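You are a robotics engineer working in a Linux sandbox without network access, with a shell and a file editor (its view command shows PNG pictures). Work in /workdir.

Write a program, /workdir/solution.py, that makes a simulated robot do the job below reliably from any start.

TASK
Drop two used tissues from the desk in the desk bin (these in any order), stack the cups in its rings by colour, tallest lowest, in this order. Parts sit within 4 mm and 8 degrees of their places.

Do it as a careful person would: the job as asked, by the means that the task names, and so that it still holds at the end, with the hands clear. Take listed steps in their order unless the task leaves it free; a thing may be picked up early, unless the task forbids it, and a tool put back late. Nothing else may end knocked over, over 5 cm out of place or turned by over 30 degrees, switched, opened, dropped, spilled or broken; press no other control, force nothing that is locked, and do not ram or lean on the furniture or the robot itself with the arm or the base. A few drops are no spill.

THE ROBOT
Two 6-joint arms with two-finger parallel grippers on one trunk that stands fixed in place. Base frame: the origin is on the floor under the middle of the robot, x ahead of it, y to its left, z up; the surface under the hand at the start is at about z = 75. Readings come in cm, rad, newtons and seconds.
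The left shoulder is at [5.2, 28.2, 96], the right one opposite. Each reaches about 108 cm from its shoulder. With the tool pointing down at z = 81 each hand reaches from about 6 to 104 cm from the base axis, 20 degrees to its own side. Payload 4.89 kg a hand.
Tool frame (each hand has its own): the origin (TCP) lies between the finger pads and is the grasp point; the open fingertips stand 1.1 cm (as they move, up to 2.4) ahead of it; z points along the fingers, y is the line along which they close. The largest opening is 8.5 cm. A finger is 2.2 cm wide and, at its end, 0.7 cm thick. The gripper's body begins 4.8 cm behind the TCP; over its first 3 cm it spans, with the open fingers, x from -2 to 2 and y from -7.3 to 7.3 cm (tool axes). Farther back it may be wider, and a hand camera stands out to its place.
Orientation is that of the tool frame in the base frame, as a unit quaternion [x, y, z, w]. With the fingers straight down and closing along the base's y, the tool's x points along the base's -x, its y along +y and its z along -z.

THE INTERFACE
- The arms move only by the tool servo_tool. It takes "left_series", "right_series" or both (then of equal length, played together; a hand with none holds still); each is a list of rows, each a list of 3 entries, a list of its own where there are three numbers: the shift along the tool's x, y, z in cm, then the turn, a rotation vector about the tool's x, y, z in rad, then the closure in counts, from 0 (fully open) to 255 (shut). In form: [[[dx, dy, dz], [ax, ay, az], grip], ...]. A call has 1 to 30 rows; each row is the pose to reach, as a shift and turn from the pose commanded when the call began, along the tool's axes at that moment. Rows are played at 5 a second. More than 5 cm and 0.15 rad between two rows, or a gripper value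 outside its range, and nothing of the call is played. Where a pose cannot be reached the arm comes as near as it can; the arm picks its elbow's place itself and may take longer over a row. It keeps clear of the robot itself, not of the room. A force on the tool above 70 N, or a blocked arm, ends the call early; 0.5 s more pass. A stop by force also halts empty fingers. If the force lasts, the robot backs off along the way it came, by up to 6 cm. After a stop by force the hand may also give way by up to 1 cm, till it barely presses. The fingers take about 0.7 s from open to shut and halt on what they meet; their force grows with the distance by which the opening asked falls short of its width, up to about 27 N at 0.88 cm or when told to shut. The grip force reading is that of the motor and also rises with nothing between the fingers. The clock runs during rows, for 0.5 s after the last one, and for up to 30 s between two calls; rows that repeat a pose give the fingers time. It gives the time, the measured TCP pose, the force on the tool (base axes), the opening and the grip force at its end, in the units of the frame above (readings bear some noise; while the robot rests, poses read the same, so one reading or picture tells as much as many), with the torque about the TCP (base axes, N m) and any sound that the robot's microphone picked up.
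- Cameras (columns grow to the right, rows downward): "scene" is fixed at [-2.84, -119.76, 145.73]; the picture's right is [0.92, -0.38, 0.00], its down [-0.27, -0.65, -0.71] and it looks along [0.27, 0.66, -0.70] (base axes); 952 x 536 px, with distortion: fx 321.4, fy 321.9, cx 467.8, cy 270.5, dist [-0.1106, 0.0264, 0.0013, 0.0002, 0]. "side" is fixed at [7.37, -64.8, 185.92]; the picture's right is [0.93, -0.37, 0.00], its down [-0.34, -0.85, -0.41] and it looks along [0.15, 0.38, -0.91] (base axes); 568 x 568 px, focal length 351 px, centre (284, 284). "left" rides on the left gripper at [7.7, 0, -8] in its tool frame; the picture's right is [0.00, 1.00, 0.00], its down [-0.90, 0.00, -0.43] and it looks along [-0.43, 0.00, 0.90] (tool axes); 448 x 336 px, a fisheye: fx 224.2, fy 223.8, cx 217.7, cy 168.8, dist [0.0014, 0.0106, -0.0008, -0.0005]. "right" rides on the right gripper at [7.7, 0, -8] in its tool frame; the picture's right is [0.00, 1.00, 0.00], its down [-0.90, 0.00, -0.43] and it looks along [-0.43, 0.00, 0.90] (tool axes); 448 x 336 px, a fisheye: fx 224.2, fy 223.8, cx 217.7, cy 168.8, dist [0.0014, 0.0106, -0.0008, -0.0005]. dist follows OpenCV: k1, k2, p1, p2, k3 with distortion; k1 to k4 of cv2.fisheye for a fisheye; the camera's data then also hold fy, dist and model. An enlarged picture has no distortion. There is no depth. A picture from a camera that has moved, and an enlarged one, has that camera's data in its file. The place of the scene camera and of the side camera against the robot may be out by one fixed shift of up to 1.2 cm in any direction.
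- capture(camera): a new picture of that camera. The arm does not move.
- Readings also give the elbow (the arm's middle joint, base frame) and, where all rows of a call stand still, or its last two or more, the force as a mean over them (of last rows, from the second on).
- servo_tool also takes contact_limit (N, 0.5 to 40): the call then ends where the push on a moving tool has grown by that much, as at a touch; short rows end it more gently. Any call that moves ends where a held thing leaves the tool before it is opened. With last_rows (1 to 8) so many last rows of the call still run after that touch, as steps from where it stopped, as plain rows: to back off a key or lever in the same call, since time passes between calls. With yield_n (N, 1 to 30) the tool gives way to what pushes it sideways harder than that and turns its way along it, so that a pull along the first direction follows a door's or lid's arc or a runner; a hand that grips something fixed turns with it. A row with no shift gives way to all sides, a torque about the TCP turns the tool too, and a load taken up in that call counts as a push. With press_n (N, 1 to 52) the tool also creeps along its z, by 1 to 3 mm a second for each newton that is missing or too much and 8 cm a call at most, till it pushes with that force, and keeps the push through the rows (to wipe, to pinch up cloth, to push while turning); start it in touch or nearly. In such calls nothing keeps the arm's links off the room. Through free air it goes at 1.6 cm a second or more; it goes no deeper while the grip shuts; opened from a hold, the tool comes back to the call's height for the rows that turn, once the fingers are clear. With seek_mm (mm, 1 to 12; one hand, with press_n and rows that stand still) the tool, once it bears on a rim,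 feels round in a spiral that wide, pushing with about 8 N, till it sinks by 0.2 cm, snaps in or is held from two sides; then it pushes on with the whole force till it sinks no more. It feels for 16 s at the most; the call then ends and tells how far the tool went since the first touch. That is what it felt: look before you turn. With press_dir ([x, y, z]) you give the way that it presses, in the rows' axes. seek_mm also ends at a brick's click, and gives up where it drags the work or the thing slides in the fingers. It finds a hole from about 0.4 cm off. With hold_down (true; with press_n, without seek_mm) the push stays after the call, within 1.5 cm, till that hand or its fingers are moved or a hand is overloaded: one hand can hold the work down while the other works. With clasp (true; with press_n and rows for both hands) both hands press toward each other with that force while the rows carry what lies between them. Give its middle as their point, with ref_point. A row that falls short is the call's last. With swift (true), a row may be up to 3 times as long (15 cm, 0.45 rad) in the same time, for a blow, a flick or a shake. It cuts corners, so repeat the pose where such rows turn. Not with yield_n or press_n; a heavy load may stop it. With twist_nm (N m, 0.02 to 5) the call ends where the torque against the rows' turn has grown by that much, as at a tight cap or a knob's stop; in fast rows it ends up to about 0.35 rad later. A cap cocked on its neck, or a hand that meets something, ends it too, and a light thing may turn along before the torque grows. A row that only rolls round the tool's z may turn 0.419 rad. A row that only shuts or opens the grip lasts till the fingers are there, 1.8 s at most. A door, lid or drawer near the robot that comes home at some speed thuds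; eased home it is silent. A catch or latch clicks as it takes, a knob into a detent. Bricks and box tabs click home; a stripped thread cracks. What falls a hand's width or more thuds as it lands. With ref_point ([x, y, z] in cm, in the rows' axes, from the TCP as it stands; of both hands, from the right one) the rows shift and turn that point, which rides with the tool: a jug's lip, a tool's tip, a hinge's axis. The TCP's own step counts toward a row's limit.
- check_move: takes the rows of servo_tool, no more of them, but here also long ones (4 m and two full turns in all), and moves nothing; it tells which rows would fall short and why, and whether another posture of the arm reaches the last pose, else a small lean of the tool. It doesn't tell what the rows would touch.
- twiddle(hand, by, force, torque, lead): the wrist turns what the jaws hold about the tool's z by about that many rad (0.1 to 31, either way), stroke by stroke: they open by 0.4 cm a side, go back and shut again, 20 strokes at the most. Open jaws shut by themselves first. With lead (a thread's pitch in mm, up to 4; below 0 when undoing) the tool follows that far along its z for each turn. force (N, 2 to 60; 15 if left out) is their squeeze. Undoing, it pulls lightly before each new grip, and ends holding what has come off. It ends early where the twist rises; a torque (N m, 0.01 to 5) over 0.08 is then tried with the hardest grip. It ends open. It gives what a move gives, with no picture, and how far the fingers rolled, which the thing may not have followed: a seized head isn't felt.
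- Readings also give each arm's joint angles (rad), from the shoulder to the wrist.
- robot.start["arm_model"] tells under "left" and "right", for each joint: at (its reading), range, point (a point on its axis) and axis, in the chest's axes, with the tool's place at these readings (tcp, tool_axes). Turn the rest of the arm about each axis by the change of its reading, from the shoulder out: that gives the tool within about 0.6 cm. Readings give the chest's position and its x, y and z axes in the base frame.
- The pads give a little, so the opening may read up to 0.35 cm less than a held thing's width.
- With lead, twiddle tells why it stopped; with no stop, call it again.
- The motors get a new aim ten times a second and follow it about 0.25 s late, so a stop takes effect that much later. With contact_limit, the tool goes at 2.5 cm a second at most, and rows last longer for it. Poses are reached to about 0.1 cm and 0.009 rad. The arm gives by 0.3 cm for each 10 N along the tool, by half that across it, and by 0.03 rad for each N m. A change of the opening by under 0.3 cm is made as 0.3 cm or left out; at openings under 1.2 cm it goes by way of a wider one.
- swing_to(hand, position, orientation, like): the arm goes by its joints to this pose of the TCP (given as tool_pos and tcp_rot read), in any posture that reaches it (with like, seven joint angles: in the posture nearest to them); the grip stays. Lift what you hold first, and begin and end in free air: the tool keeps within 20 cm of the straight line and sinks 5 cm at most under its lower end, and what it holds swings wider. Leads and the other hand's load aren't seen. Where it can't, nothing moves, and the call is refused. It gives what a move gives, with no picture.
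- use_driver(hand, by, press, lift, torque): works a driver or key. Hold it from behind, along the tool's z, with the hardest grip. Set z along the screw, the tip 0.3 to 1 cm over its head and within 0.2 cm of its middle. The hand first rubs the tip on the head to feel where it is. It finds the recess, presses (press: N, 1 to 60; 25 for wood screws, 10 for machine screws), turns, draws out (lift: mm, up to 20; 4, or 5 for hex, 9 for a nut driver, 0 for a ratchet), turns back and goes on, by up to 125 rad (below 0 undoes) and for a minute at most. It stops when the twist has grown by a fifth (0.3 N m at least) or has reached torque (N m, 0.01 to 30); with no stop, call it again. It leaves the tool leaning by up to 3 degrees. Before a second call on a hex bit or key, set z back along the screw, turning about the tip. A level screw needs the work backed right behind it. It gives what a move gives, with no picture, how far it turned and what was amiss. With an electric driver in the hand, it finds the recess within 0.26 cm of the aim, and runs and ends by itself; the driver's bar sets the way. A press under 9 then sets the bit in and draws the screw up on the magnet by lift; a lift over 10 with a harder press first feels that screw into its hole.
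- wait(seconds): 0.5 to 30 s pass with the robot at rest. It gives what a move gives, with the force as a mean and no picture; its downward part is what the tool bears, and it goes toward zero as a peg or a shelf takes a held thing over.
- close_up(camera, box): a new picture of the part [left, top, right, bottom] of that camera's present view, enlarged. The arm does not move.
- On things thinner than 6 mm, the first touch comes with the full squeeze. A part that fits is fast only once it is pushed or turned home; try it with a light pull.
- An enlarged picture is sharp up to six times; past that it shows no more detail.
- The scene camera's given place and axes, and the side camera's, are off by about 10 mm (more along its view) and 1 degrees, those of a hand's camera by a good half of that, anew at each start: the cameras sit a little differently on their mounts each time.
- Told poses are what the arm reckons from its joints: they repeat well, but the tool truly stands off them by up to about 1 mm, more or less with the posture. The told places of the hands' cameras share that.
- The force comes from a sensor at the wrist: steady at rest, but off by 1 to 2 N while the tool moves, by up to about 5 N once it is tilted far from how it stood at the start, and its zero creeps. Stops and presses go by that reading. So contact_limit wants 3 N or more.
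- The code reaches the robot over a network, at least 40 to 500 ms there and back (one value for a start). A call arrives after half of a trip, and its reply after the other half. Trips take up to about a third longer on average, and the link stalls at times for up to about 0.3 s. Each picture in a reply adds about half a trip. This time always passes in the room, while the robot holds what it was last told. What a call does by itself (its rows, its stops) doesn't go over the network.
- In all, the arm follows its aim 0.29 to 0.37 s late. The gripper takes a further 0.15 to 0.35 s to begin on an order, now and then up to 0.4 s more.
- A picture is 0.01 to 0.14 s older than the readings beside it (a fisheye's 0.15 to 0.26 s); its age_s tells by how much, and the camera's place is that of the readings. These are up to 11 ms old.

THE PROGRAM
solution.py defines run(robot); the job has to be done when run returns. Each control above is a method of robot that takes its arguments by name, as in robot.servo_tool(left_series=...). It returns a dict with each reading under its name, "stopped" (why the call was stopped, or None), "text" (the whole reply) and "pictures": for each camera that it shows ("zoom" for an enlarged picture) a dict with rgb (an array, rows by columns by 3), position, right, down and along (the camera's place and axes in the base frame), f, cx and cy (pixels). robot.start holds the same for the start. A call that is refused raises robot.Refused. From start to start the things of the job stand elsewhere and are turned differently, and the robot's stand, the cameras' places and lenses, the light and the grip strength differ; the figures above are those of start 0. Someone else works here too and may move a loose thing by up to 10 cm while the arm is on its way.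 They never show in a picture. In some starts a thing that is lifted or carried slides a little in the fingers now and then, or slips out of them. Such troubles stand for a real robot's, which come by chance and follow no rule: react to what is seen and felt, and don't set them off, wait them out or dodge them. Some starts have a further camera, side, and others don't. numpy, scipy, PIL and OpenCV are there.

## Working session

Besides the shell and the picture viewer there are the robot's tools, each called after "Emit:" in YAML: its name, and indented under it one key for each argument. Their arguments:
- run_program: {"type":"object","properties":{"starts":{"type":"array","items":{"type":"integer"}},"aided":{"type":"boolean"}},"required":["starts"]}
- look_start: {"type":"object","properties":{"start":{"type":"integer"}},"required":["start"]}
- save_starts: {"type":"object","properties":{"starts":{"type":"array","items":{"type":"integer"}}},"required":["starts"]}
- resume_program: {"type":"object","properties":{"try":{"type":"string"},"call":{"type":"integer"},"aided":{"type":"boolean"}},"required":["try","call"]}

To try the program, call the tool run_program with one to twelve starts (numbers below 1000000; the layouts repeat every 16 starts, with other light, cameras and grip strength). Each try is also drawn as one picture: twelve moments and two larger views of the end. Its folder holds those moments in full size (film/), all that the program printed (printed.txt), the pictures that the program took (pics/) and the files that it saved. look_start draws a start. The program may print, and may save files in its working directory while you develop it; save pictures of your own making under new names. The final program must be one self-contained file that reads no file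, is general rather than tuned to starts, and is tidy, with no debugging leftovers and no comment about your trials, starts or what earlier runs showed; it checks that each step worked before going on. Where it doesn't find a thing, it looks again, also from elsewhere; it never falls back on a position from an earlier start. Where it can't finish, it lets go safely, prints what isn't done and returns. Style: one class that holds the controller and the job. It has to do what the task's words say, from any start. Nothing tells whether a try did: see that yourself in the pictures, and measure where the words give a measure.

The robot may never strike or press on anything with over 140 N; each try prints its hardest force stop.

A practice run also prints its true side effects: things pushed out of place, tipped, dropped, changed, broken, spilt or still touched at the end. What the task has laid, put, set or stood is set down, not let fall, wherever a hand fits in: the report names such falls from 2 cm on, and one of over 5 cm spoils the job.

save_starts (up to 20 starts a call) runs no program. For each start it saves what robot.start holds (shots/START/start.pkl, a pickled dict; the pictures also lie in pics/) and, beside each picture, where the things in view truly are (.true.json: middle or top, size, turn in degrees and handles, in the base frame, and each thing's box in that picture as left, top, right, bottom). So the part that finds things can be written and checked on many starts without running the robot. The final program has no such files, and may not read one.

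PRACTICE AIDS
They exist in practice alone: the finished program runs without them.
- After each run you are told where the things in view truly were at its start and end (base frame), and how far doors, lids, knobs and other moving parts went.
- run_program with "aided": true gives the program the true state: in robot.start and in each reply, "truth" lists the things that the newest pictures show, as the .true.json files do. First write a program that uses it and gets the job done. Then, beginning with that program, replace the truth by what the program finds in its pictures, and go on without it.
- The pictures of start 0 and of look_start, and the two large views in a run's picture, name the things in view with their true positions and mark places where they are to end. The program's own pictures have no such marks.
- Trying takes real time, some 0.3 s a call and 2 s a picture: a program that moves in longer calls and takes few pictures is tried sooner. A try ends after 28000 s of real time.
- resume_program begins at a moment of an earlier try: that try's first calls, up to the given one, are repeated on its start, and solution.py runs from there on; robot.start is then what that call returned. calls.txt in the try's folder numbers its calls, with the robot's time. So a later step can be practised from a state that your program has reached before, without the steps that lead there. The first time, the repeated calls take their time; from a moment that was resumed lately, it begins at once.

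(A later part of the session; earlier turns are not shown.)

View /workdir/v/right0.png

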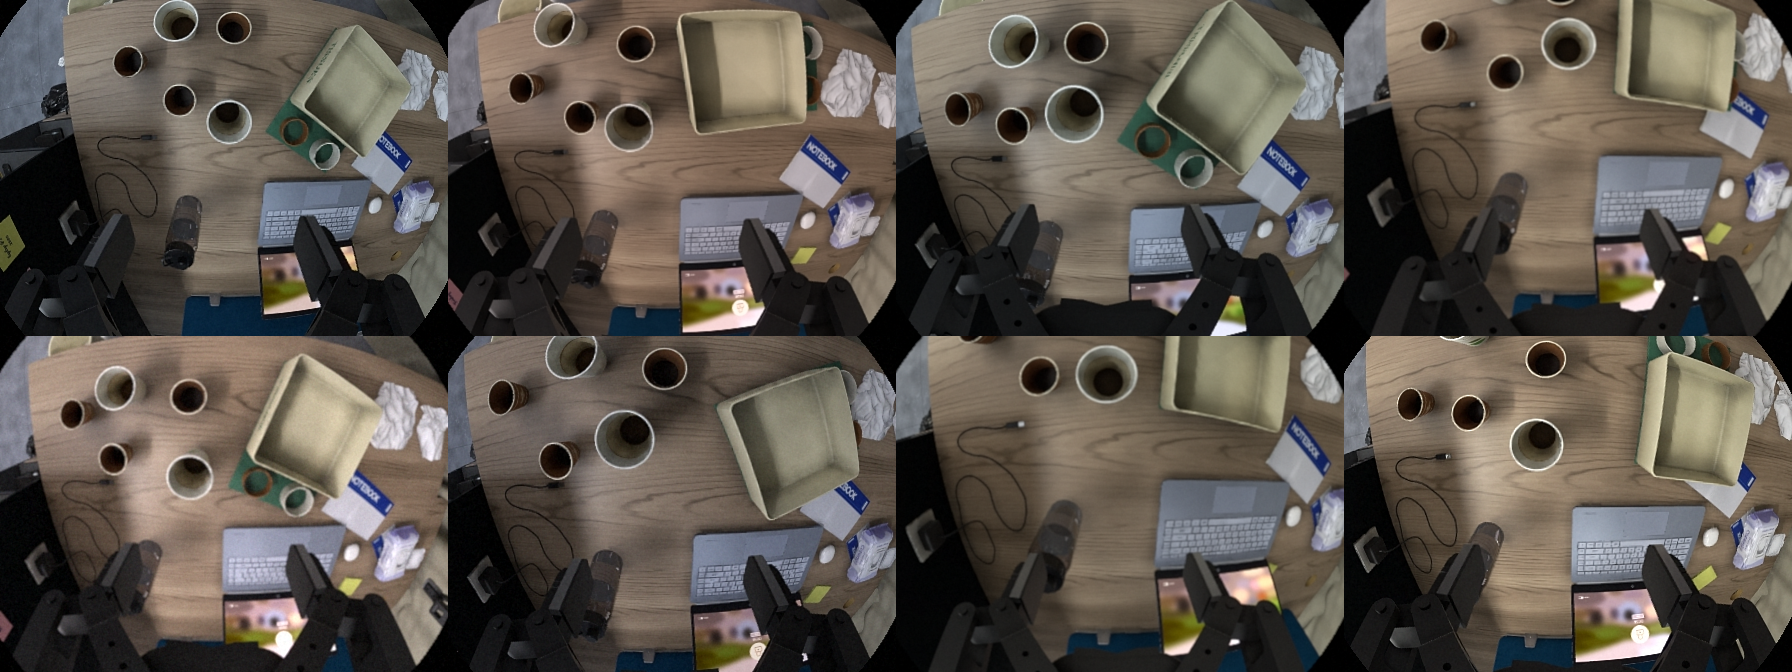

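View /workdir/v/right1.png

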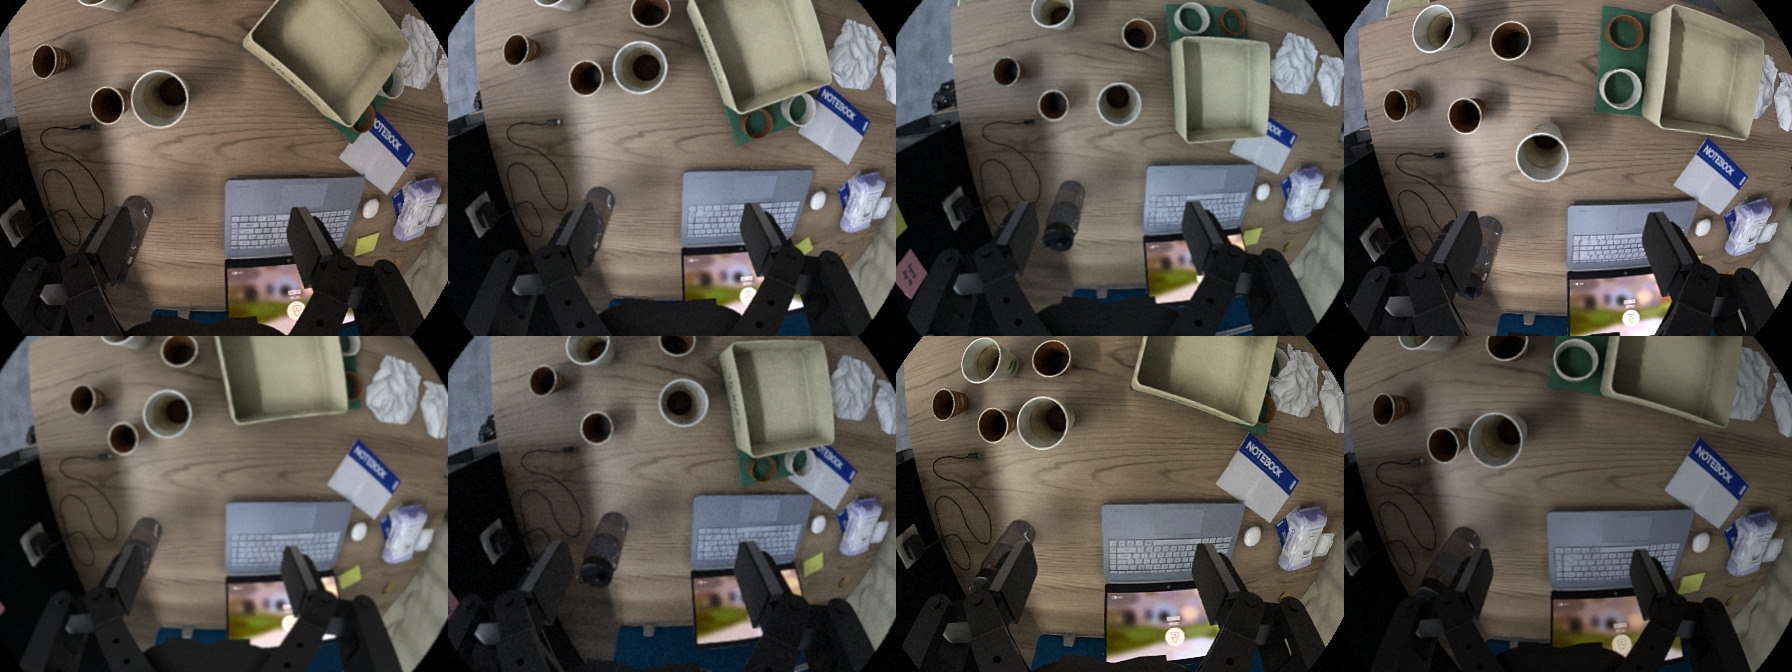

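View /workdir/v/left0.png

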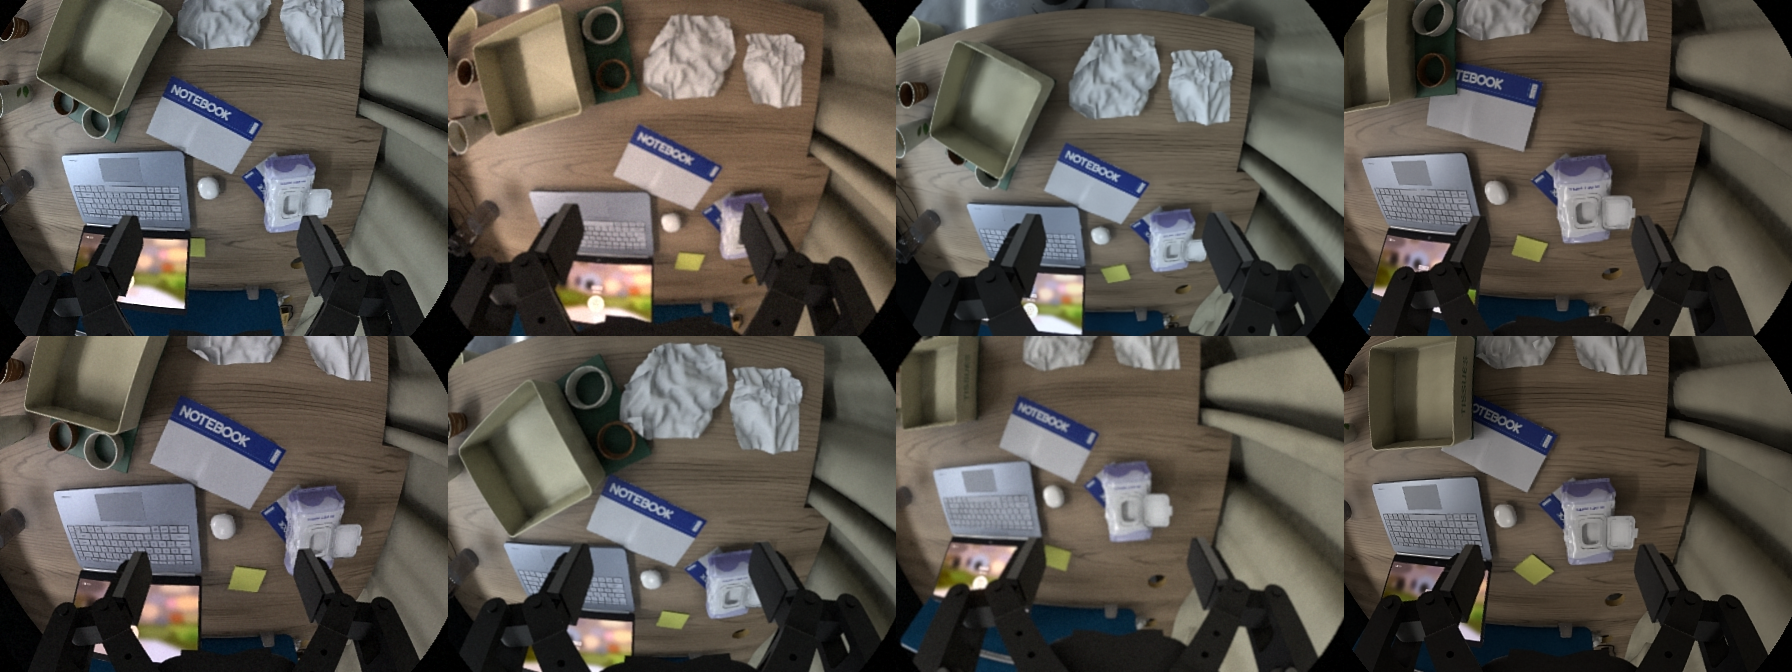

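View /workdir/v/left1.png

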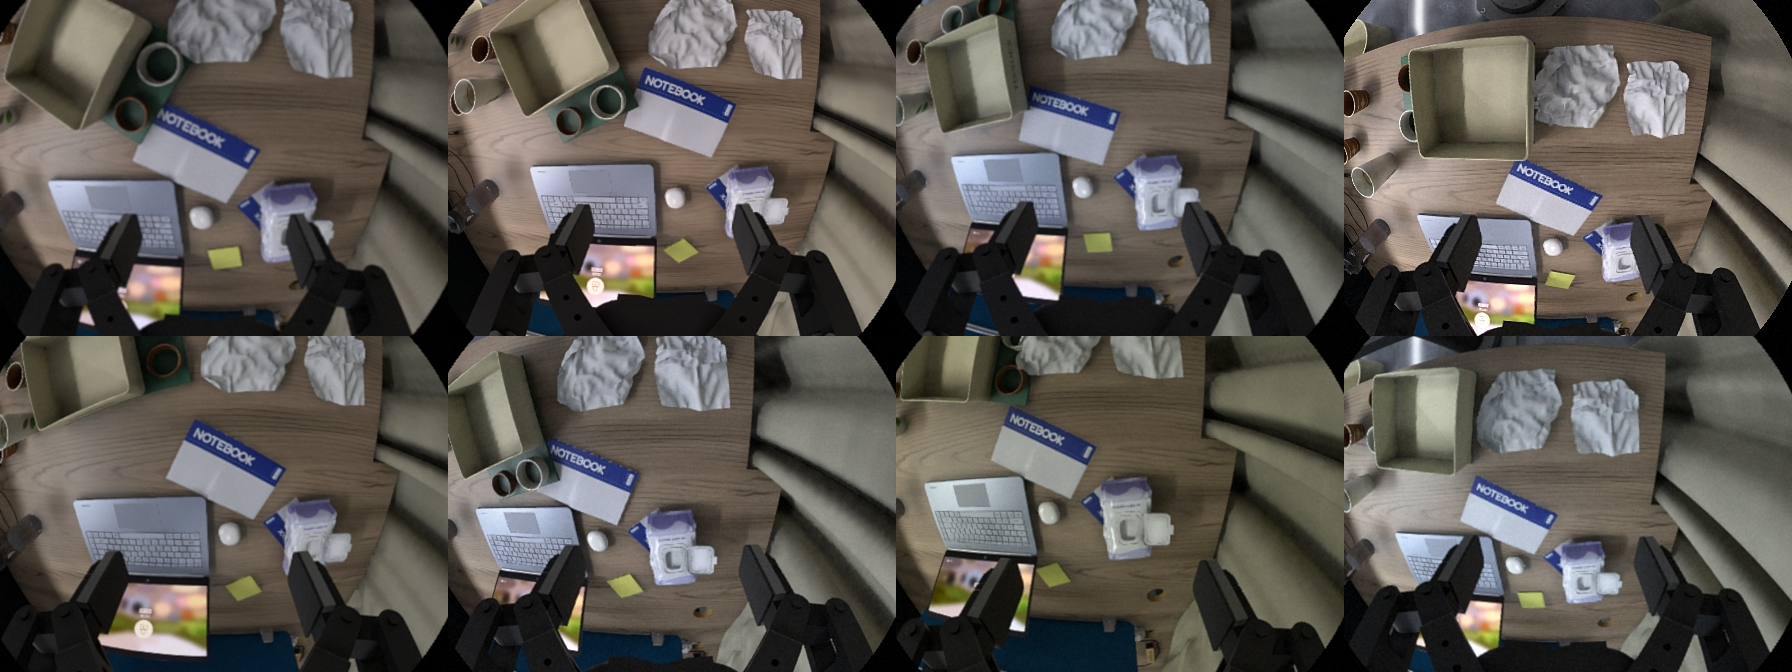

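Emit:
look_start:
  start: 11

```text
t: 0.0
left_tool_pos: [52.45, 19.81, 109.79]
left_tcp_rot: [0.0, 1.0, 0.001, 0.0]
left_wrist_force: [0.0, 0.0, 0.0]
left_ft_torque: [0.0, 0.0, 0.0]
left_opening: 8.52
left_finger_force: 0.1
left_joint angles: [0.183, 0.017, 0.0, 1.667, 1.686, 1.573, 0.182]
left_elbow: [6.61, 41.19, 138.49]
right_tool_pos: [57.4, -21.05, 108.86]
right_tcp_rot: [0.0, 1.0, 0.0, 0.0]
right_wrist_force: [0.0, 0.0, 0.0]
right_ft_torque: [0.0, 0.0, 0.0]
right_opening: 8.52
right_finger_force: 0.1
right_joint angles: [0.143, 0.119, 0.0, 1.585, 1.703, 1.571, 0.143]
right_elbow: [10.88, -40.6, 138.19]
chest position: [-0.03, -0.0, 96.01]
chest axes: [[1.0, -0.0002, 0.0], [0.0002, 1.0, 0.0], [0.0, 0.0, 1.0]]
pictures: runs/002_start11/pics/000_scene.png, runs/002_start11/pics/000_right.png, runs/002_start11/pics/000_left.png, runs/002_start11/pics/000_side.png
```

```bash
cd /workdir; python3 - <<'E'
import cv2, numpy as np
a=cv2.imread('runs/002_start11/pics/000_right.png'); b=cv2.imread('shots/11/pics/000_right.png')
cv2.imwrite('v/a.png',cv2.resize(np.hstack([a,b]),None,fx=2,fy=2,interpolation=cv2.INTER_CUBIC))
a=cv2.imread('shots/11/pics/000_side.png')[100:400,200:500]; b=cv2.imread('shots/11/pics/000_scene.png')[100:300,400:600]
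cv2.imwrite('v/b.png',np.hstack([cv2.resize(a,(900,900),interpolation=cv2.INTER_CUBIC),cv2.resize(b,(900,900),interpolation=cv2.INTER_CUBIC)]))
E
```

```text
(no output)
```

View /workdir/v/a.png

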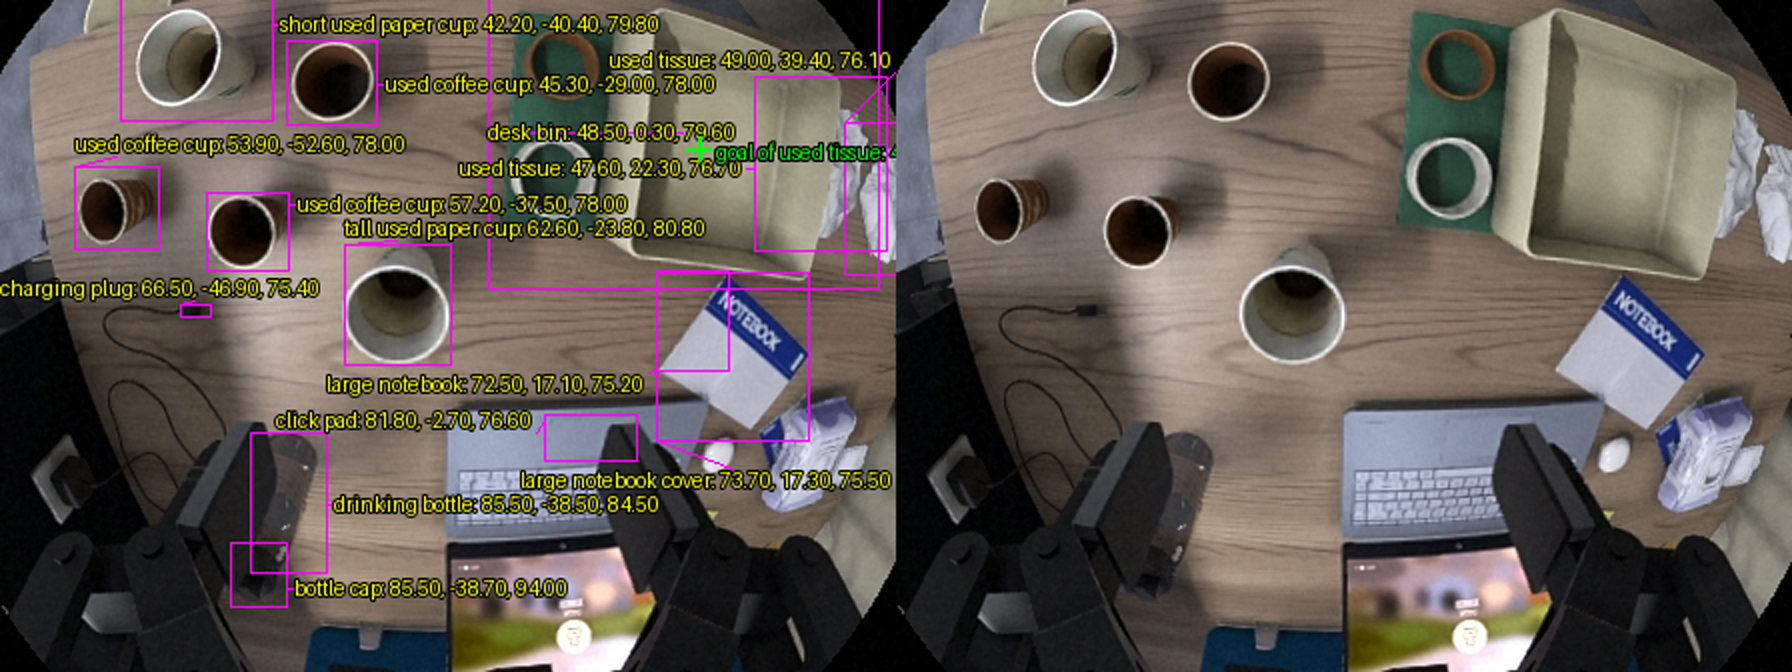

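View /workdir/v/b.png

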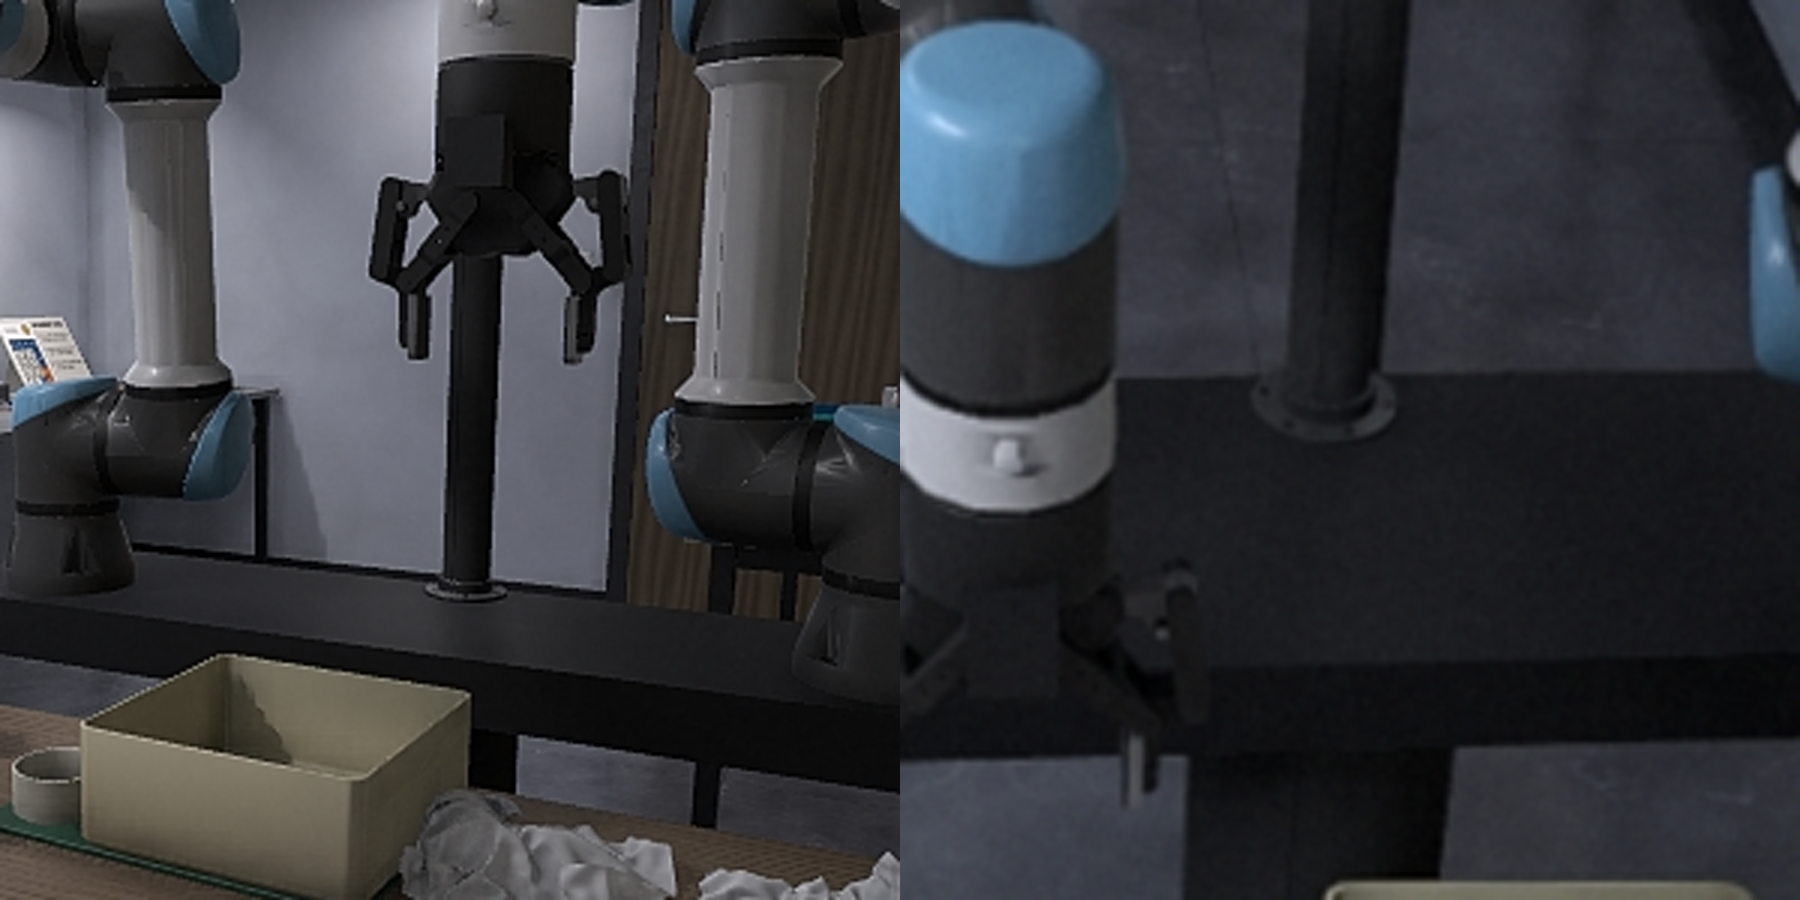

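```bash
cd /workdir; python3 - <<'E'
import cv2, numpy as np, pickle
ims=[]
for s in range(16):
    d=pickle.load(open(f'shots/{s}/start.pkl','rb'))
    for c in ('left','right'):
        p=d['pictures'][c]
        from scipy.spatial.transform import Rotation as R
        Rt=R.from_quat(d[c+'_tcp_rot']).as_matrix()
        print(s,c,p['rgb'].shape,p['f'],p['fy'],p['cx'],p['cy'],p['dist'],p['model'],np.round(Rt.T@(p['position']-np.array(d[c+'_tool_pos'])),2),np.round(Rt.T@p['along'],3))
    for c in ('scene','side'):
        p=d['pictures'].get(c)
        if p: print('    ',c,p['rgb'].shape,p['position'],p['f'],p.get('model'))
    ims.append(cv2.resize(d['pictures']['scene']['rgb'][:,:,::-1],(476,268),interpolation=cv2.INTER_AREA))
cv2.imwrite('v/a.png',np.vstack([np.hstack(ims[i*4:i*4+4]) for i in range(4)]))
E
```

```text
0 left (336, 448, 3) 224.2 223.8 217.7 168.8 [ 0.0014  0.0106 -0.0008 -0.0005] fisheye [ 7.75 -0.05 -7.95] [-0.432 -0.002  0.902]
0 right (336, 448, 3) 224.2 223.8 217.7 168.8 [ 0.0014  0.0106 -0.0008 -0.0005] fisheye [ 7.63  0.09 -8.06] [-0.431 -0.001  0.903]
     scene (536, 952, 3) [  -2.84 -119.76  145.73] 321.4 radial
     side (568, 568, 3) [  7.37 -64.8  185.92] 351.2 None
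1 left (336, 448, 3) 224.2 223.8 217.7 168.8 [ 0.0014  0.0106 -0.0008 -0.0005] fisheye [ 7.75  0.03 -8.01] [-0.43   0.001  0.903]
1 right (336, 448, 3) 224.2 223.8 217.7 168.8 [ 0.0014  0.0106 -0.0008 -0.0005] fisheye [ 7.62  0.04 -8.05] [-0.43   0.     0.903]
     scene (536, 952, 3) [   8.37 -103.4   154.33] 326.0 radial
     side (568, 568, 3) [ -0.58 -26.49 190.82] 428.4 None
2 left (336, 448, 3) 224.2 223.8 217.7 168.8 [ 0.0014  0.0106 -0.0008 -0.0005] fisheye [ 7.59 -0.02 -7.99] [-0.43   0.001  0.903]
2 right (336, 448, 3) 224.2 223.8 217.7 168.8 [ 0.0014  0.0106 -0.0008 -0.0005] fisheye [ 7.8  -0.08 -8.05] [-0.43   0.001  0.903]
     scene (536, 952, 3) [ -23.09 -116.81  137.23] 321.8 radial
     side (568, 568, 3) [ -32.04 -169.21  109.37] 498.0 None
3 left (336, 448, 3) 224.2 223.8 217.7 168.8 [ 0.0014  0.0106 -0.0008 -0.0005] fisheye [ 7.64 -0.07 -7.96] [-0.431  0.002  0.902]
3 right (336, 448, 3) 224.2 223.8 217.7 168.8 [ 0.0014  0.0106 -0.0008 -0.0005] fisheye [ 7.76  0.01 -8.07] [-0.431  0.002  0.903]
     scene (536, 952, 3) [   0.16 -114.86  150.15] 323.8 radial
     side (568, 568, 3) [ -19.38 -202.92  146.25] 631.9 None
4 left (336, 448, 3) 224.2 223.8 217.7 168.8 [ 0.0014  0.0106 -0.0008 -0.0005] fisheye [ 7.61 -0.02 -7.98] [-0.43  -0.     0.903]
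4 right (336, 448, 3) 224.2 223.8 217.7 168.8 [ 0.0014  0.0106 -0.0008 -0.0005] fisheye [ 7.77 -0.07 -8.05] [-0.43  -0.     0.903]
     scene (536, 952, 3) [   9.66 -133.11  186.67] 465.9 radial
     side (568, 568, 3) [  -5.12 -145.09   94.16] 376.4 None
5 left (336, 448, 3) 224.2 223.8 217.7 168.8 [ 0.0014  0.0106 -0.0008 -0.0005] fisheye [ 7.81  0.03 -7.95] [-0.429 -0.001  0.903]
5 right (336, 448, 3) 224.2 223.8 217.7 168.8 [ 0.0014  0.0106 -0.0008 -0.0005] fisheye [ 7.62  0.01 -8.06] [-0.429 -0.002  0.903]
     scene (536, 952, 3) [  -6.08 -119.38  128.98] 319.5 radial
     side (568, 568, 3) [  5.85 -14.55 228.42] 611.6 None
6 left (336, 448, 3) 224.2 223.8 217.7 168.8 [ 0.0014  0.0106 -0.0008 -0.0005] fisheye [ 7.76 -0.06 -7.95] [-0.43  -0.     0.903]
6 right (336, 448, 3) 224.2 223.8 217.7 168.8 [ 0.0014  0.0106 -0.0008 -0.0005] fisheye [ 7.62  0.08 -8.04] [-0.431  0.001  0.902]
     scene (536, 952, 3) [  -3.91 -151.6   159.26] 449.2 radial
     side (568, 568, 3) [  9.52 -20.55 231.71] 492.7 None
7 left (336, 448, 3) 224.2 223.8 217.7 168.8 [ 0.0014  0.0106 -0.0008 -0.0005] fisheye [ 7.75  0.01 -7.95] [-0.43  -0.001  0.903]
7 right (336, 448, 3) 224.2 223.8 217.7 168.8 [ 0.0014  0.0106 -0.0008 -0.0005] fisheye [ 7.61  0.02 -8.05] [-0.43  -0.001  0.903]
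     scene (536, 952, 3) [  -0.31 -132.83  182.28] 482.9 radial
     side (568, 568, 3) [ -35.07 -198.52  145.3 ] 616.2 None
8 left (336, 448, 3) 224.2 223.8 217.7 168.8 [ 0.0014  0.0106 -0.0008 -0.0005] fisheye [ 7.7  -0.04 -7.97] [-0.43   0.001  0.903]
8 right (336, 448, 3) 224.2 223.8 217.7 168.8 [ 0.0014  0.0106 -0.0008 -0.0005] fisheye [ 7.75  0.04 -8.02] [-0.429  0.003  0.903]
     scene (536, 952, 3) [  -9.99 -123.16  134.7 ] 321.5 radial
     side (568, 568, 3) [  9.88 -12.96 228.02] 583.1 None
9 left (336, 448, 3) 224.2 223.8 217.7 168.8 [ 0.0014  0.0106 -0.0008 -0.0005] fisheye [ 7.67  0.1  -7.82] [-0.429  0.     0.903]
9 right (336, 448, 3) 224.2 223.8 217.7 168.8 [ 0.0014  0.0106 -0.0008 -0.0005] fisheye [ 7.59 -0.05 -8.04] [-0.431  0.     0.902]
     scene (536, 952, 3) [ -36.49 -145.    151.71] 426.4 radial
     side (568, 568, 3) [ -1.27   1.83 225.59] 592.8 None
10 left (336, 448, 3) 224.2 223.8 217.7 168.8 [ 0.0014  0.0106 -0.0008 -0.0005] fisheye [ 7.78  0.06 -8.  ] [-0.429  0.001  0.903]
10 right (336, 448, 3) 224.2 223.8 217.7 168.8 [ 0.0014  0.0106 -0.0008 -0.0005] fisheye [ 7.61 -0.02 -8.02] [-0.429  0.001  0.903]
     scene (536, 952, 3) [   6.39 -111.31  154.18] 309.7 radial
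     side (568, 568, 3) [ -12.46 -137.87  102.12] 365.1 None
11 left (336, 448, 3) 224.2 223.8 217.7 168.8 [ 0.0014  0.0106 -0.0008 -0.0005] fisheye [ 7.58 -0.02 -7.98] [-0.429 -0.002  0.903]
11 right (336, 448, 3) 224.2 223.8 217.7 168.8 [ 0.0014  0.0106 -0.0008 -0.0005] fisheye [ 7.85 -0.03 -8.06] [-0.43  -0.001  0.903]
     scene (536, 952, 3) [143.5  -21.79 184.35] 668.6 radial
     side (568, 568, 3) [127.66  42.8  112.92] 439.6 None
12 left (336, 448, 3) 224.2 223.8 217.7 168.8 [ 0.0014  0.0106 -0.0008 -0.0005] fisheye [ 7.62  0.06 -7.97] [-0.43   0.001  0.903]
12 right (336, 448, 3) 224.2 223.8 217.7 168.8 [ 0.0014  0.0106 -0.0008 -0.0005] fisheye [ 7.53 -0.11 -7.62] [-0.43   0.     0.903]
     scene (536, 952, 3) [ 45.98 -94.79 166.28] 391.3 radial
     side (568, 568, 3) [  18.15 -206.47  144.93] 651.8 None
13 left (336, 448, 3) 224.2 223.8 217.7 168.8 [ 0.0014  0.0106 -0.0008 -0.0005] fisheye [ 7.61 -0.02 -7.99] [-0.43  -0.001  0.903]
13 right (336, 448, 3) 224.2 223.8 217.7 168.8 [ 0.0014  0.0106 -0.0008 -0.0005] fisheye [ 7.79 -0.05 -8.05] [-0.43  -0.001  0.903]
     scene (536, 952, 3) [  17.87 -140.48  173.84] 439.4 radial
     side (568, 568, 3) [  1.5  -12.19 227.83] 591.3 None
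14 left (336, 448, 3) 224.2 223.8 217.7 168.8 [ 0.0014  0.0106 -0.0008 -0.0005] fisheye [ 7.65 -0.09 -7.97] [-0.432  0.001  0.902]
14 right (336, 448, 3) 224.2 223.8 217.7 168.8 [ 0.0014  0.0106 -0.0008 -0.0005] fisheye [ 7.77  0.08 -8.05] [-0.432  0.001  0.902]
     scene (536, 952, 3) [   9.38 -141.22  177.15] 451.1 radial
     side (568, 568, 3) [ 34.95  25.96 186.33] 475.6 None
15 left (336, 448, 3) 224.2 223.8 217.7 168.8 [ 0.0014  0.0106 -0.0008 -0.0005] fisheye [ 7.74 -0.07 -7.96] [-0.43  -0.     0.903]
15 right (336, 448, 3) 224.2 223.8 217.7 168.8 [ 0.0014  0.0106 -0.0008 -0.0005] fisheye [ 7.66  0.13 -8.  ] [-0.431 -0.     0.903]
     scene (536, 952, 3) [-22.81  10.98 219.22] 668.6 radial
     side (568, 568, 3) [ 14.35 -80.37 215.29] 466.1 None
```

View /workdir/v/a.png

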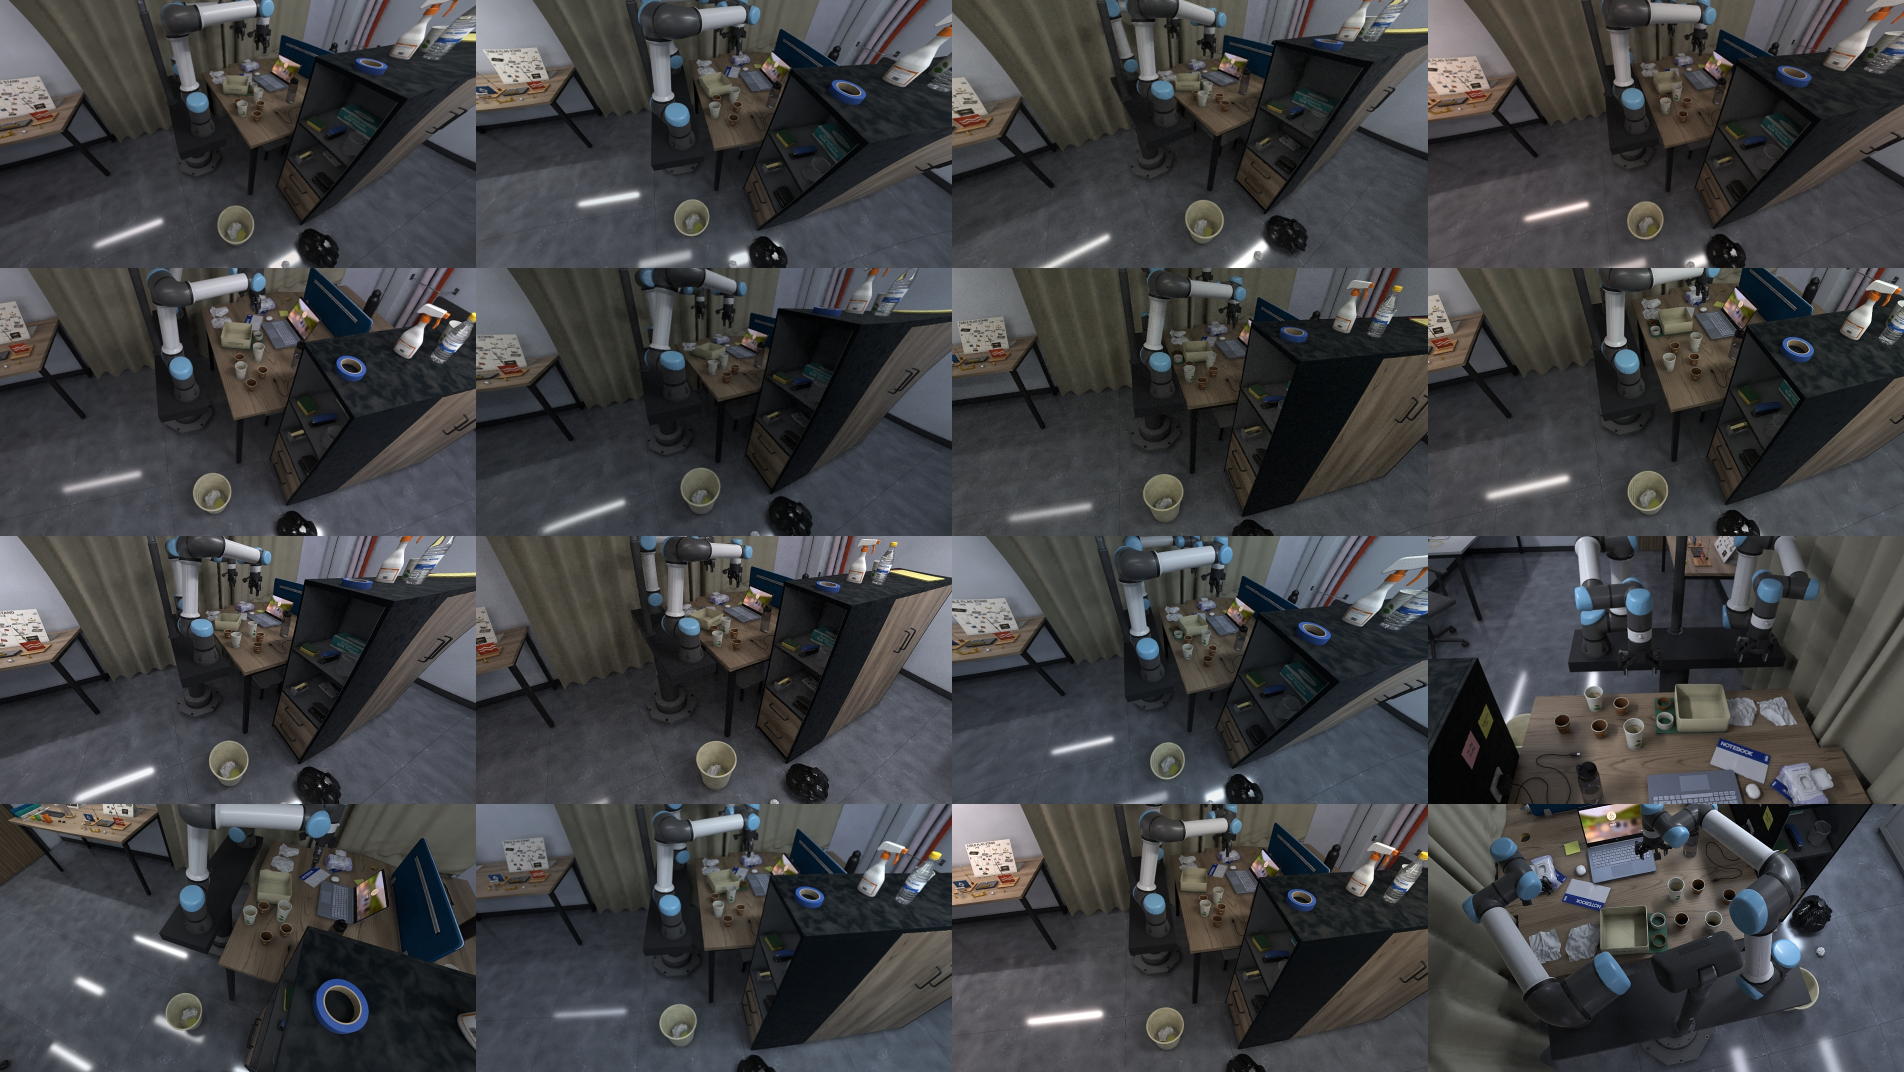

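```bash
cd /workdir; cat > dev/base.py <<'E'
import numpy as np, cv2, pickle, time, os
from scipy.spatial.transform import Rotation as Rot

def down(yaw=0.0, pitch=0.0, roll=0.0):
    return (Rot.from_euler('z', yaw) * Rot.from_quat([0, 1, 0, 0]) * Rot.from_euler('y', pitch) * Rot.from_euler('x', roll)).as_matrix()

class Dev:
    def __init__(s, robot):
        s.r = robot; s.st = robot.start; s.grip = {'left': 0, 'right': 0}; s.n = 0
        s.truth = {}
        s.upd(robot.start)
    def upd(s, rep):
        if 'left_tool_pos' in rep or 'right_tool_pos' in rep:
            s.st = {**s.st, **rep}
        if rep.get('truth'):
            s.last_truth = rep['truth']
        return rep
    def pose(s, h):
        return np.array(s.st[h + '_tool_pos'], float), Rot.from_quat(s.st[h + '_tcp_rot']).as_matrix()
    def move(s, h, p=None, R=None, grip=None, step=4.0, hold=0, **kw):
        while True:
            p0, R0 = s.pose(h)
            p = p0 if p is None else np.array(p, float)
            R = R0 if R is None else R
            if grip is not None: s.grip[h] = grip
            d = R0.T @ (p - p0); w = Rot.from_matrix(R0.T @ R).as_rotvec()
            n = int(max(1, np.ceil(np.linalg.norm(d) / step), np.ceil(np.linalg.norm(w) / 0.14)))
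            rows = [[list(d * k / n), list(w * k / n), s.grip[h]] for k in range(1, n + 1)]
            rows += [rows[-1]] * hold
            rep = s.upd(s.r.servo_tool(**{h + '_series': rows[:30]}, **kw))
            if len(rows) <= 30 or rep['stopped']: return rep
    def say(s, h, tag=''):
        print(tag, 't', s.st['t'], s.st[h + '_tool_pos'], s.st[h + '_tcp_rot'], 'F', s.st[h + '_wrist_force'], 'T', s.st[h+'_ft_torque'], 'open', s.st[h + '_opening'], 'gf', s.st[h + '_finger_force'], s.st.get('stopped'))
    def snap(s, cam, tag='', box=None):
        rep = s.r.capture(camera=cam) if box is None else s.r.close_up(camera=cam, box=box)
        s.upd(rep)
        pic = rep['pictures'][cam if box is None else 'zoom']
        s.n += 1
        pickle.dump({'pic': pic, 'st': {k: v for k, v in s.st.items() if k not in ('pictures',)}, 'cam': cam, 'tag': tag}, open(f'snap{s.n:03d}_{cam}_{tag}.pkl', 'wb'))
        return rep
E
cat dev/base.py > solution.py; cat >> solution.py <<'E'

def run(robot):
    d = Dev(robot)
    print(os.getcwd(), os.path.exists('/workdir/dev/base.py'), dir(robot))
    print(robot.start['truth'] if isinstance(robot.start['truth'], dict) else [t['name'] for t in robot.start['truth']])
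    rep = d.move('left', [40, 35, 110], down())
    print(rep.keys(), list(rep['pictures']), rep['text'])
    rep = d.snap('left', 'a'); print(rep.keys(), rep['text'])
    rep = d.snap('left', 'z', [100, 20, 348, 206]); print(rep.keys(), rep['text'], {k: (v.shape if k == 'rgb' else v) for k, v in rep['pictures']['zoom'].items()})
    d.move('right', [48, -10, 100], down()); d.say('right')
    d.snap('right', 'rings')
    d.snap('right', 'ringsz', [124, 20, 324, 170])
    d.move('right', [48, -10, 95], down(np.pi/2), hold=2); d.say('right')
    d.snap('right', 'rings2')
    d.snap('right', 'rings2z', [104, 0, 344, 180])
    d.move('right', [52, -33, 100], down(0), hold=2); d.say('right')
    d.snap('right', 'cups')
    d.snap('right', 'cupsz', [104, 0, 344, 180])
    d.snap('side', 's')
    d.snap('scene', 'z1', [150, 330, 450, 480])
    d.snap('scene', 'z2', [320, 320, 560, 450])
E
```

```text
(no output)
```

Emit:
run_program:
  starts: [11]
  aided: true

```text
start 11: the program ran to its end; ended at 18 s after 15 calls; force stops 0; side effects: none; picture: runs/003_start11/film.png
truly, at the start (base frame, cm): used tissue middle [49.0, 39.4, 76.1], its own corners [[43.3, 43.0, 79.3], [43.0, 32.5, 75.2], [56.3, 33.8, 78.4], [56.3, 47.1, 75.0]], 75% lying open; desk bin middle [48.5, 0.3, 79.6], turned -92.0 degrees; used tissue middle [47.6, 22.3, 76.7], its own corners [[39.4, 29.7, 75.0], [43.0, 20.9, 77.2], [53.2, 15.5, 78.1], [51.9, 25.0, 78.3]], 61% lying open; tall used paper cup middle [62.6, -23.8, 80.8], turned -161.0 degrees; short used paper cup middle [42.2, -40.4, 79.8], turned -174.0 degrees; used coffee cup middle [45.3, -29.0, 78.0], turned -112.0 degrees; used coffee cup middle [57.2, -37.5, 78.0], turned -107.0 degrees; used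 coffee cup middle [53.9, -52.6, 78.0], turned -108.0 degrees; bottle cap middle [85.5, -38.7, 94.0], turned -90.0 degrees; large notebook middle [72.5, 17.1, 75.2], turned -118.0 degrees; large notebook cover middle [73.7, 17.3, 75.5], turned to -0.0 degrees (shut 0.0, open 175.0); drinking bottle middle [85.5, -38.5, 84.5], turned -90.0 degrees; charging plug middle [66.5, -46.9, 75.4], turned 90.0 degrees; forward arrow key middle [87.1, -17.0, 76.6], slid to -0.0 (shut 0.0, open 0.1); down arrow key middle [87.1, -15.1, 76.6], slid to -0.0 (shut 0.0, open 0.1); click pad middle [81.8, -2.7, 76.6], slid to -0.0 (shut 0.0, open 0.1)
truly, at the end (base frame, cm): used tissue middle [49.0, 39.4, 76.1], its own corners [[43.3, 43.0, 79.3], [43.0, 32.5, 75.2], [56.3, 33.8, 78.4], [56.3, 47.1, 75.0]], 75% lying open; desk bin middle [48.5, 0.3, 79.6], turned -92.0 degrees; used tissue middle [47.6, 22.3, 76.7], its own corners [[39.4, 29.7, 75.0], [43.0, 20.9, 77.2], [53.2, 15.5, 78.1], [51.9, 25.0, 78.3]], 61% lying open; tall used paper cup middle [62.6, -23.8, 80.8], turned -161.0 degrees; short used paper cup middle [42.2, -40.4, 79.8], turned -174.0 degrees; used coffee cup middle [45.3, -29.0, 78.0], turned -112.0 degrees; used coffee cup middle [57.2, -37.5, 78.0], turned -107.0 degrees; used coffee cup middle [53.9, -52.6, 78.0], turned -108.0 degrees; charging plug middle [66.5, -46.9, 75.4], turned 90.0 degrees; bottle cap middle [85.5, -38.7, 94.0], turned -90.0 degrees; drinking bottle middle [85.5, -38.5, 84.5], turned -90.0 degrees; sticky note middle [75.0, -69.0, 106.0], turned 180.0 degrees
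truly, parts that move: large notebook cover turns from 0 (shut) to 175 (open) degrees: -0 at the start, -0 to -0 on the way, -0 at the end; forward arrow key slides from 0 (shut) to 1 (open) mm: -0 at the start, -0 to -0 on the way, -0 at the end; down arrow key slides from 0 (shut) to 1 (open) mm: -0 at the start, -0 to -0 on the way, -0 at the end; click pad slides from 0 (shut) to 1 (open) mm: -0 at the start, -0 to -0 on the way, -0 at the end; up arrow key slides from 0 (shut) to 1 (open) mm: -0 at the start, -0 to -0 on the way, -0 at the end; back arrow key slides from 0 (shut) to 1 (open) mm: -0 at the start, -0 to -0 on the way, -0 at the end; second alt key slides from 0 (shut) to 1 (open) mm: -0 at the start, -0 to -0 on the way, -0 at the end; space key slides from 0 (shut) to 1 (open) mm: -0 at the start, -0 to -0 on the way, -0 at the end
e__', '__reduce_ex__', '__repr__', '__setattr__', '__sizeof__', '__static_attributes__', '__str__', '__subclasshook__', '__weakref__', '_answer', '_n', 'start']
['used tissue', 'desk bin', 'used tissue', 'tall used paper cup', 'short used paper cup', 'used coffee cup', 'used coffee cup', 'used coffee cup', 'bottle cap', 'large notebook', 'large notebook cover', 'drinking bottle', 'charging plug', 'forward arrow key', 'down arrow key', 'click pad']
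dict_keys(['stopped', 'text', 't', 'left_tool_pos', 'left_tcp_rot', 'left_wrist_force', 'left_ft_torque', 'left_opening', 'left_finger_force', 'left_joint angles', 'left_elbow', 'right_tool_pos', 'right_tcp_rot', 'right_wrist_force', 'right_ft_torque', 'right_opening', 'right_finger_force', 'right_joint angles', 'right_elbow', "left joints allow a turn about the tool's z of", 'chest position', 'chest axes', 'truth', 'pictures']) [] t: 1.9
left_tool_pos: [39.98, 35.0, 109.92]
left_tcp_rot: [0.0, 1.0, -0.002, 0.001]
left_wrist_force: [0.1, -0.2, 0.0]
left_ft_torque: [0.02, 0.01, 0.01]
left_opening: 8.52
left_finger_force: 0.1
left_joint angles: [-0.195, -0.419, 0.0, 2.007, 1.59, 1.567, -0.197]
left_elbow: [-10.8, 37.91, 134.79]
right_tool_pos: [57.4, -21.05, 108.86]
right_tcp_rot: [0.0, 1.0, 0.0, 0.0]
right_wrist_force: [0.0, 0.1, -0.1]
right_ft_torque: [-0.02, -0.03, 0.0]
right_opening: 8.52
right_finger_force: 0.0
right_joint angles: [0.143, 0.119, 0.0, 1.585, 1.703, 1.571, 0.143]
right_elbow: [10.88, -40.6, 138.19]
left joints allow a turn about the tool's z of: [2.793, -3.142]
chest position: [-0.03, -0.0, 96.01]
chest axes: [[1.0, 0.0001, 0.0], [-0.0001, 1.0, 0.0], [0.0, 0.0, 1.0]]
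dict_keys(['stopped', 'text', 'taken', 'truth', 'pictures']) taken
dict_keys(['stopped', 'text', '1.34 times; it has an f, cx and cy of its own', 'truth', 'pictures']) 1.34 times; it has an f, cx and cy of its own {'position': array([ 32.42,  34.95, 117.91]), 'right': array([1.9e-03, 1.0e+00, 3.0e-04]), 'down': array([ 0.9032, -0.0018,  0.4292]), 'along': array([ 4.292e-01, -5.000e-04, -9.032e-01]), 'f': 301.4, 'cx': 209.2, 'cy': 331.7, 'age_s': 0.237, 'rgb': (448, 448, 3)}
 t 4.9 [47.94, -10.01, 100.05] [0.0, 1.0, -0.001, 0.001] F [0.0, -0.4, 0.2] T [0.07, -0.02, 0.02] open 8.52 gf 0.1 None
 t 9.8 [48.05, -9.99, 94.93] [-0.707, 0.707, 0.002, -0.002] F [0.1, -0.2, -0.2] T [0.02, 0.01, 0.0] open 8.52 gf 0.0 None
 t 14.8 [52.01, -33.0, 99.96] [-0.001, 1.0, 0.002, 0.003] F [-0.4, 0.2, -0.4] T [-0.03, -0.07, 0.02] open 8.52 gf 0.0 None
```

```bash
cd /workdir; ls runs/003_start11 runs/003_start11/pics; cat runs/003_start11/calls.txt | cut -c1-200; head -c 300 runs/003_start11/printed.txt; cat > dev/mont.py <<'E'
import sys, cv2, numpy as np
def mont(files, out, cols=3, w=600, h=None):
    ims=[]
    for f in files:
        im=cv2.imread(f) if isinstance(f,str) else f
        k=w/im.shape[1]
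        im=cv2.resize(im,None,fx=k,fy=k,interpolation=cv2.INTER_CUBIC if k>1 else cv2.INTER_AREA)
        if isinstance(f,str): cv2.putText(im,f.split('/')[-1][:-4],(4,14),0,0.45,(0,255,255),1)
        ims.append(im[:,:w])
    rows=[]
    for i in range(0,len(ims),cols):
        r=ims[i:i+cols]; H=max(x.shape[0] for x in r)
        row=np.zeros((H,w*cols,3),np.uint8)
        for j,x in enumerate(r): row[:x.shape[0],j*w:j*w+x.shape[1]]=x
        rows.append(row)
    cv2.imwrite(out,np.vstack(rows))
if __name__=='__main__':
    mont(sys.argv[4:],sys.argv[1],int(sys.argv[2]),int(sys.argv[3]))
E
python3 dev/mont.py v/a.png 4 480 $(ls runs/003_start11/pics/*.png | grep -v 000_)
```

```text
runs/003_start11:
calls.txt
film
film.png
pics
printed.txt
snap001_left_a.pkl
snap002_left_z.pkl
snap003_right_rings.pkl
snap004_right_ringsz.pkl
snap005_right_rings2.pkl
snap006_right_rings2z.pkl
snap007_right_cups.pkl
snap008_right_cupsz.pkl
snap009_side_s.pkl
snap010_scene_z1.pkl
snap011_scene_z2.pkl
solution.py

runs/003_start11/pics:
000_left.json
000_left.png
000_right.json
000_right.png
000_scene.json
000_scene.png
000_side.json
000_side.png
002_left.json
002_left.png
003_zoom.json
003_zoom.png
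005_right.json
005_right.png
007_zoom.json
007_zoom.png
009_right.json
009_right.png
010_zoom.json
010_zoom.png
013_right.json
013_right.png
014_zoom.json
014_zoom.png
015_side.json
015_side.png
017_zoom.json
017_zoom.png
018_zoom.json
018_zoom.png
1 1.9 s servo_tool
2 2.2 s capture
3 2.8 s close_up
4 4.9 s servo_tool
5 5.3 s capture
6 5.8 s close_up
7 9.8 s servo_tool
8 10.2 s capture
9 10.8 s close_up
10 14.8 s servo_tool
11 15.2 s capture
12 15.7 s close_up
13 16.2 s capture
14 16.8 s close_up
15 17.4 s close_up
/workdir/runs/003_start11 True ['Refused', '__class__', '__delattr__', '__dict__', '__dir__', '__doc__', '__eq__', '__firstlineno__', '__format__', '__ge__', '__getattr__', '__getattribute__', '__getstate__', '__gt__', '__hash__', '__init__', '__init_subclass__', '__le__', '__lt__', '__module__', '_
```

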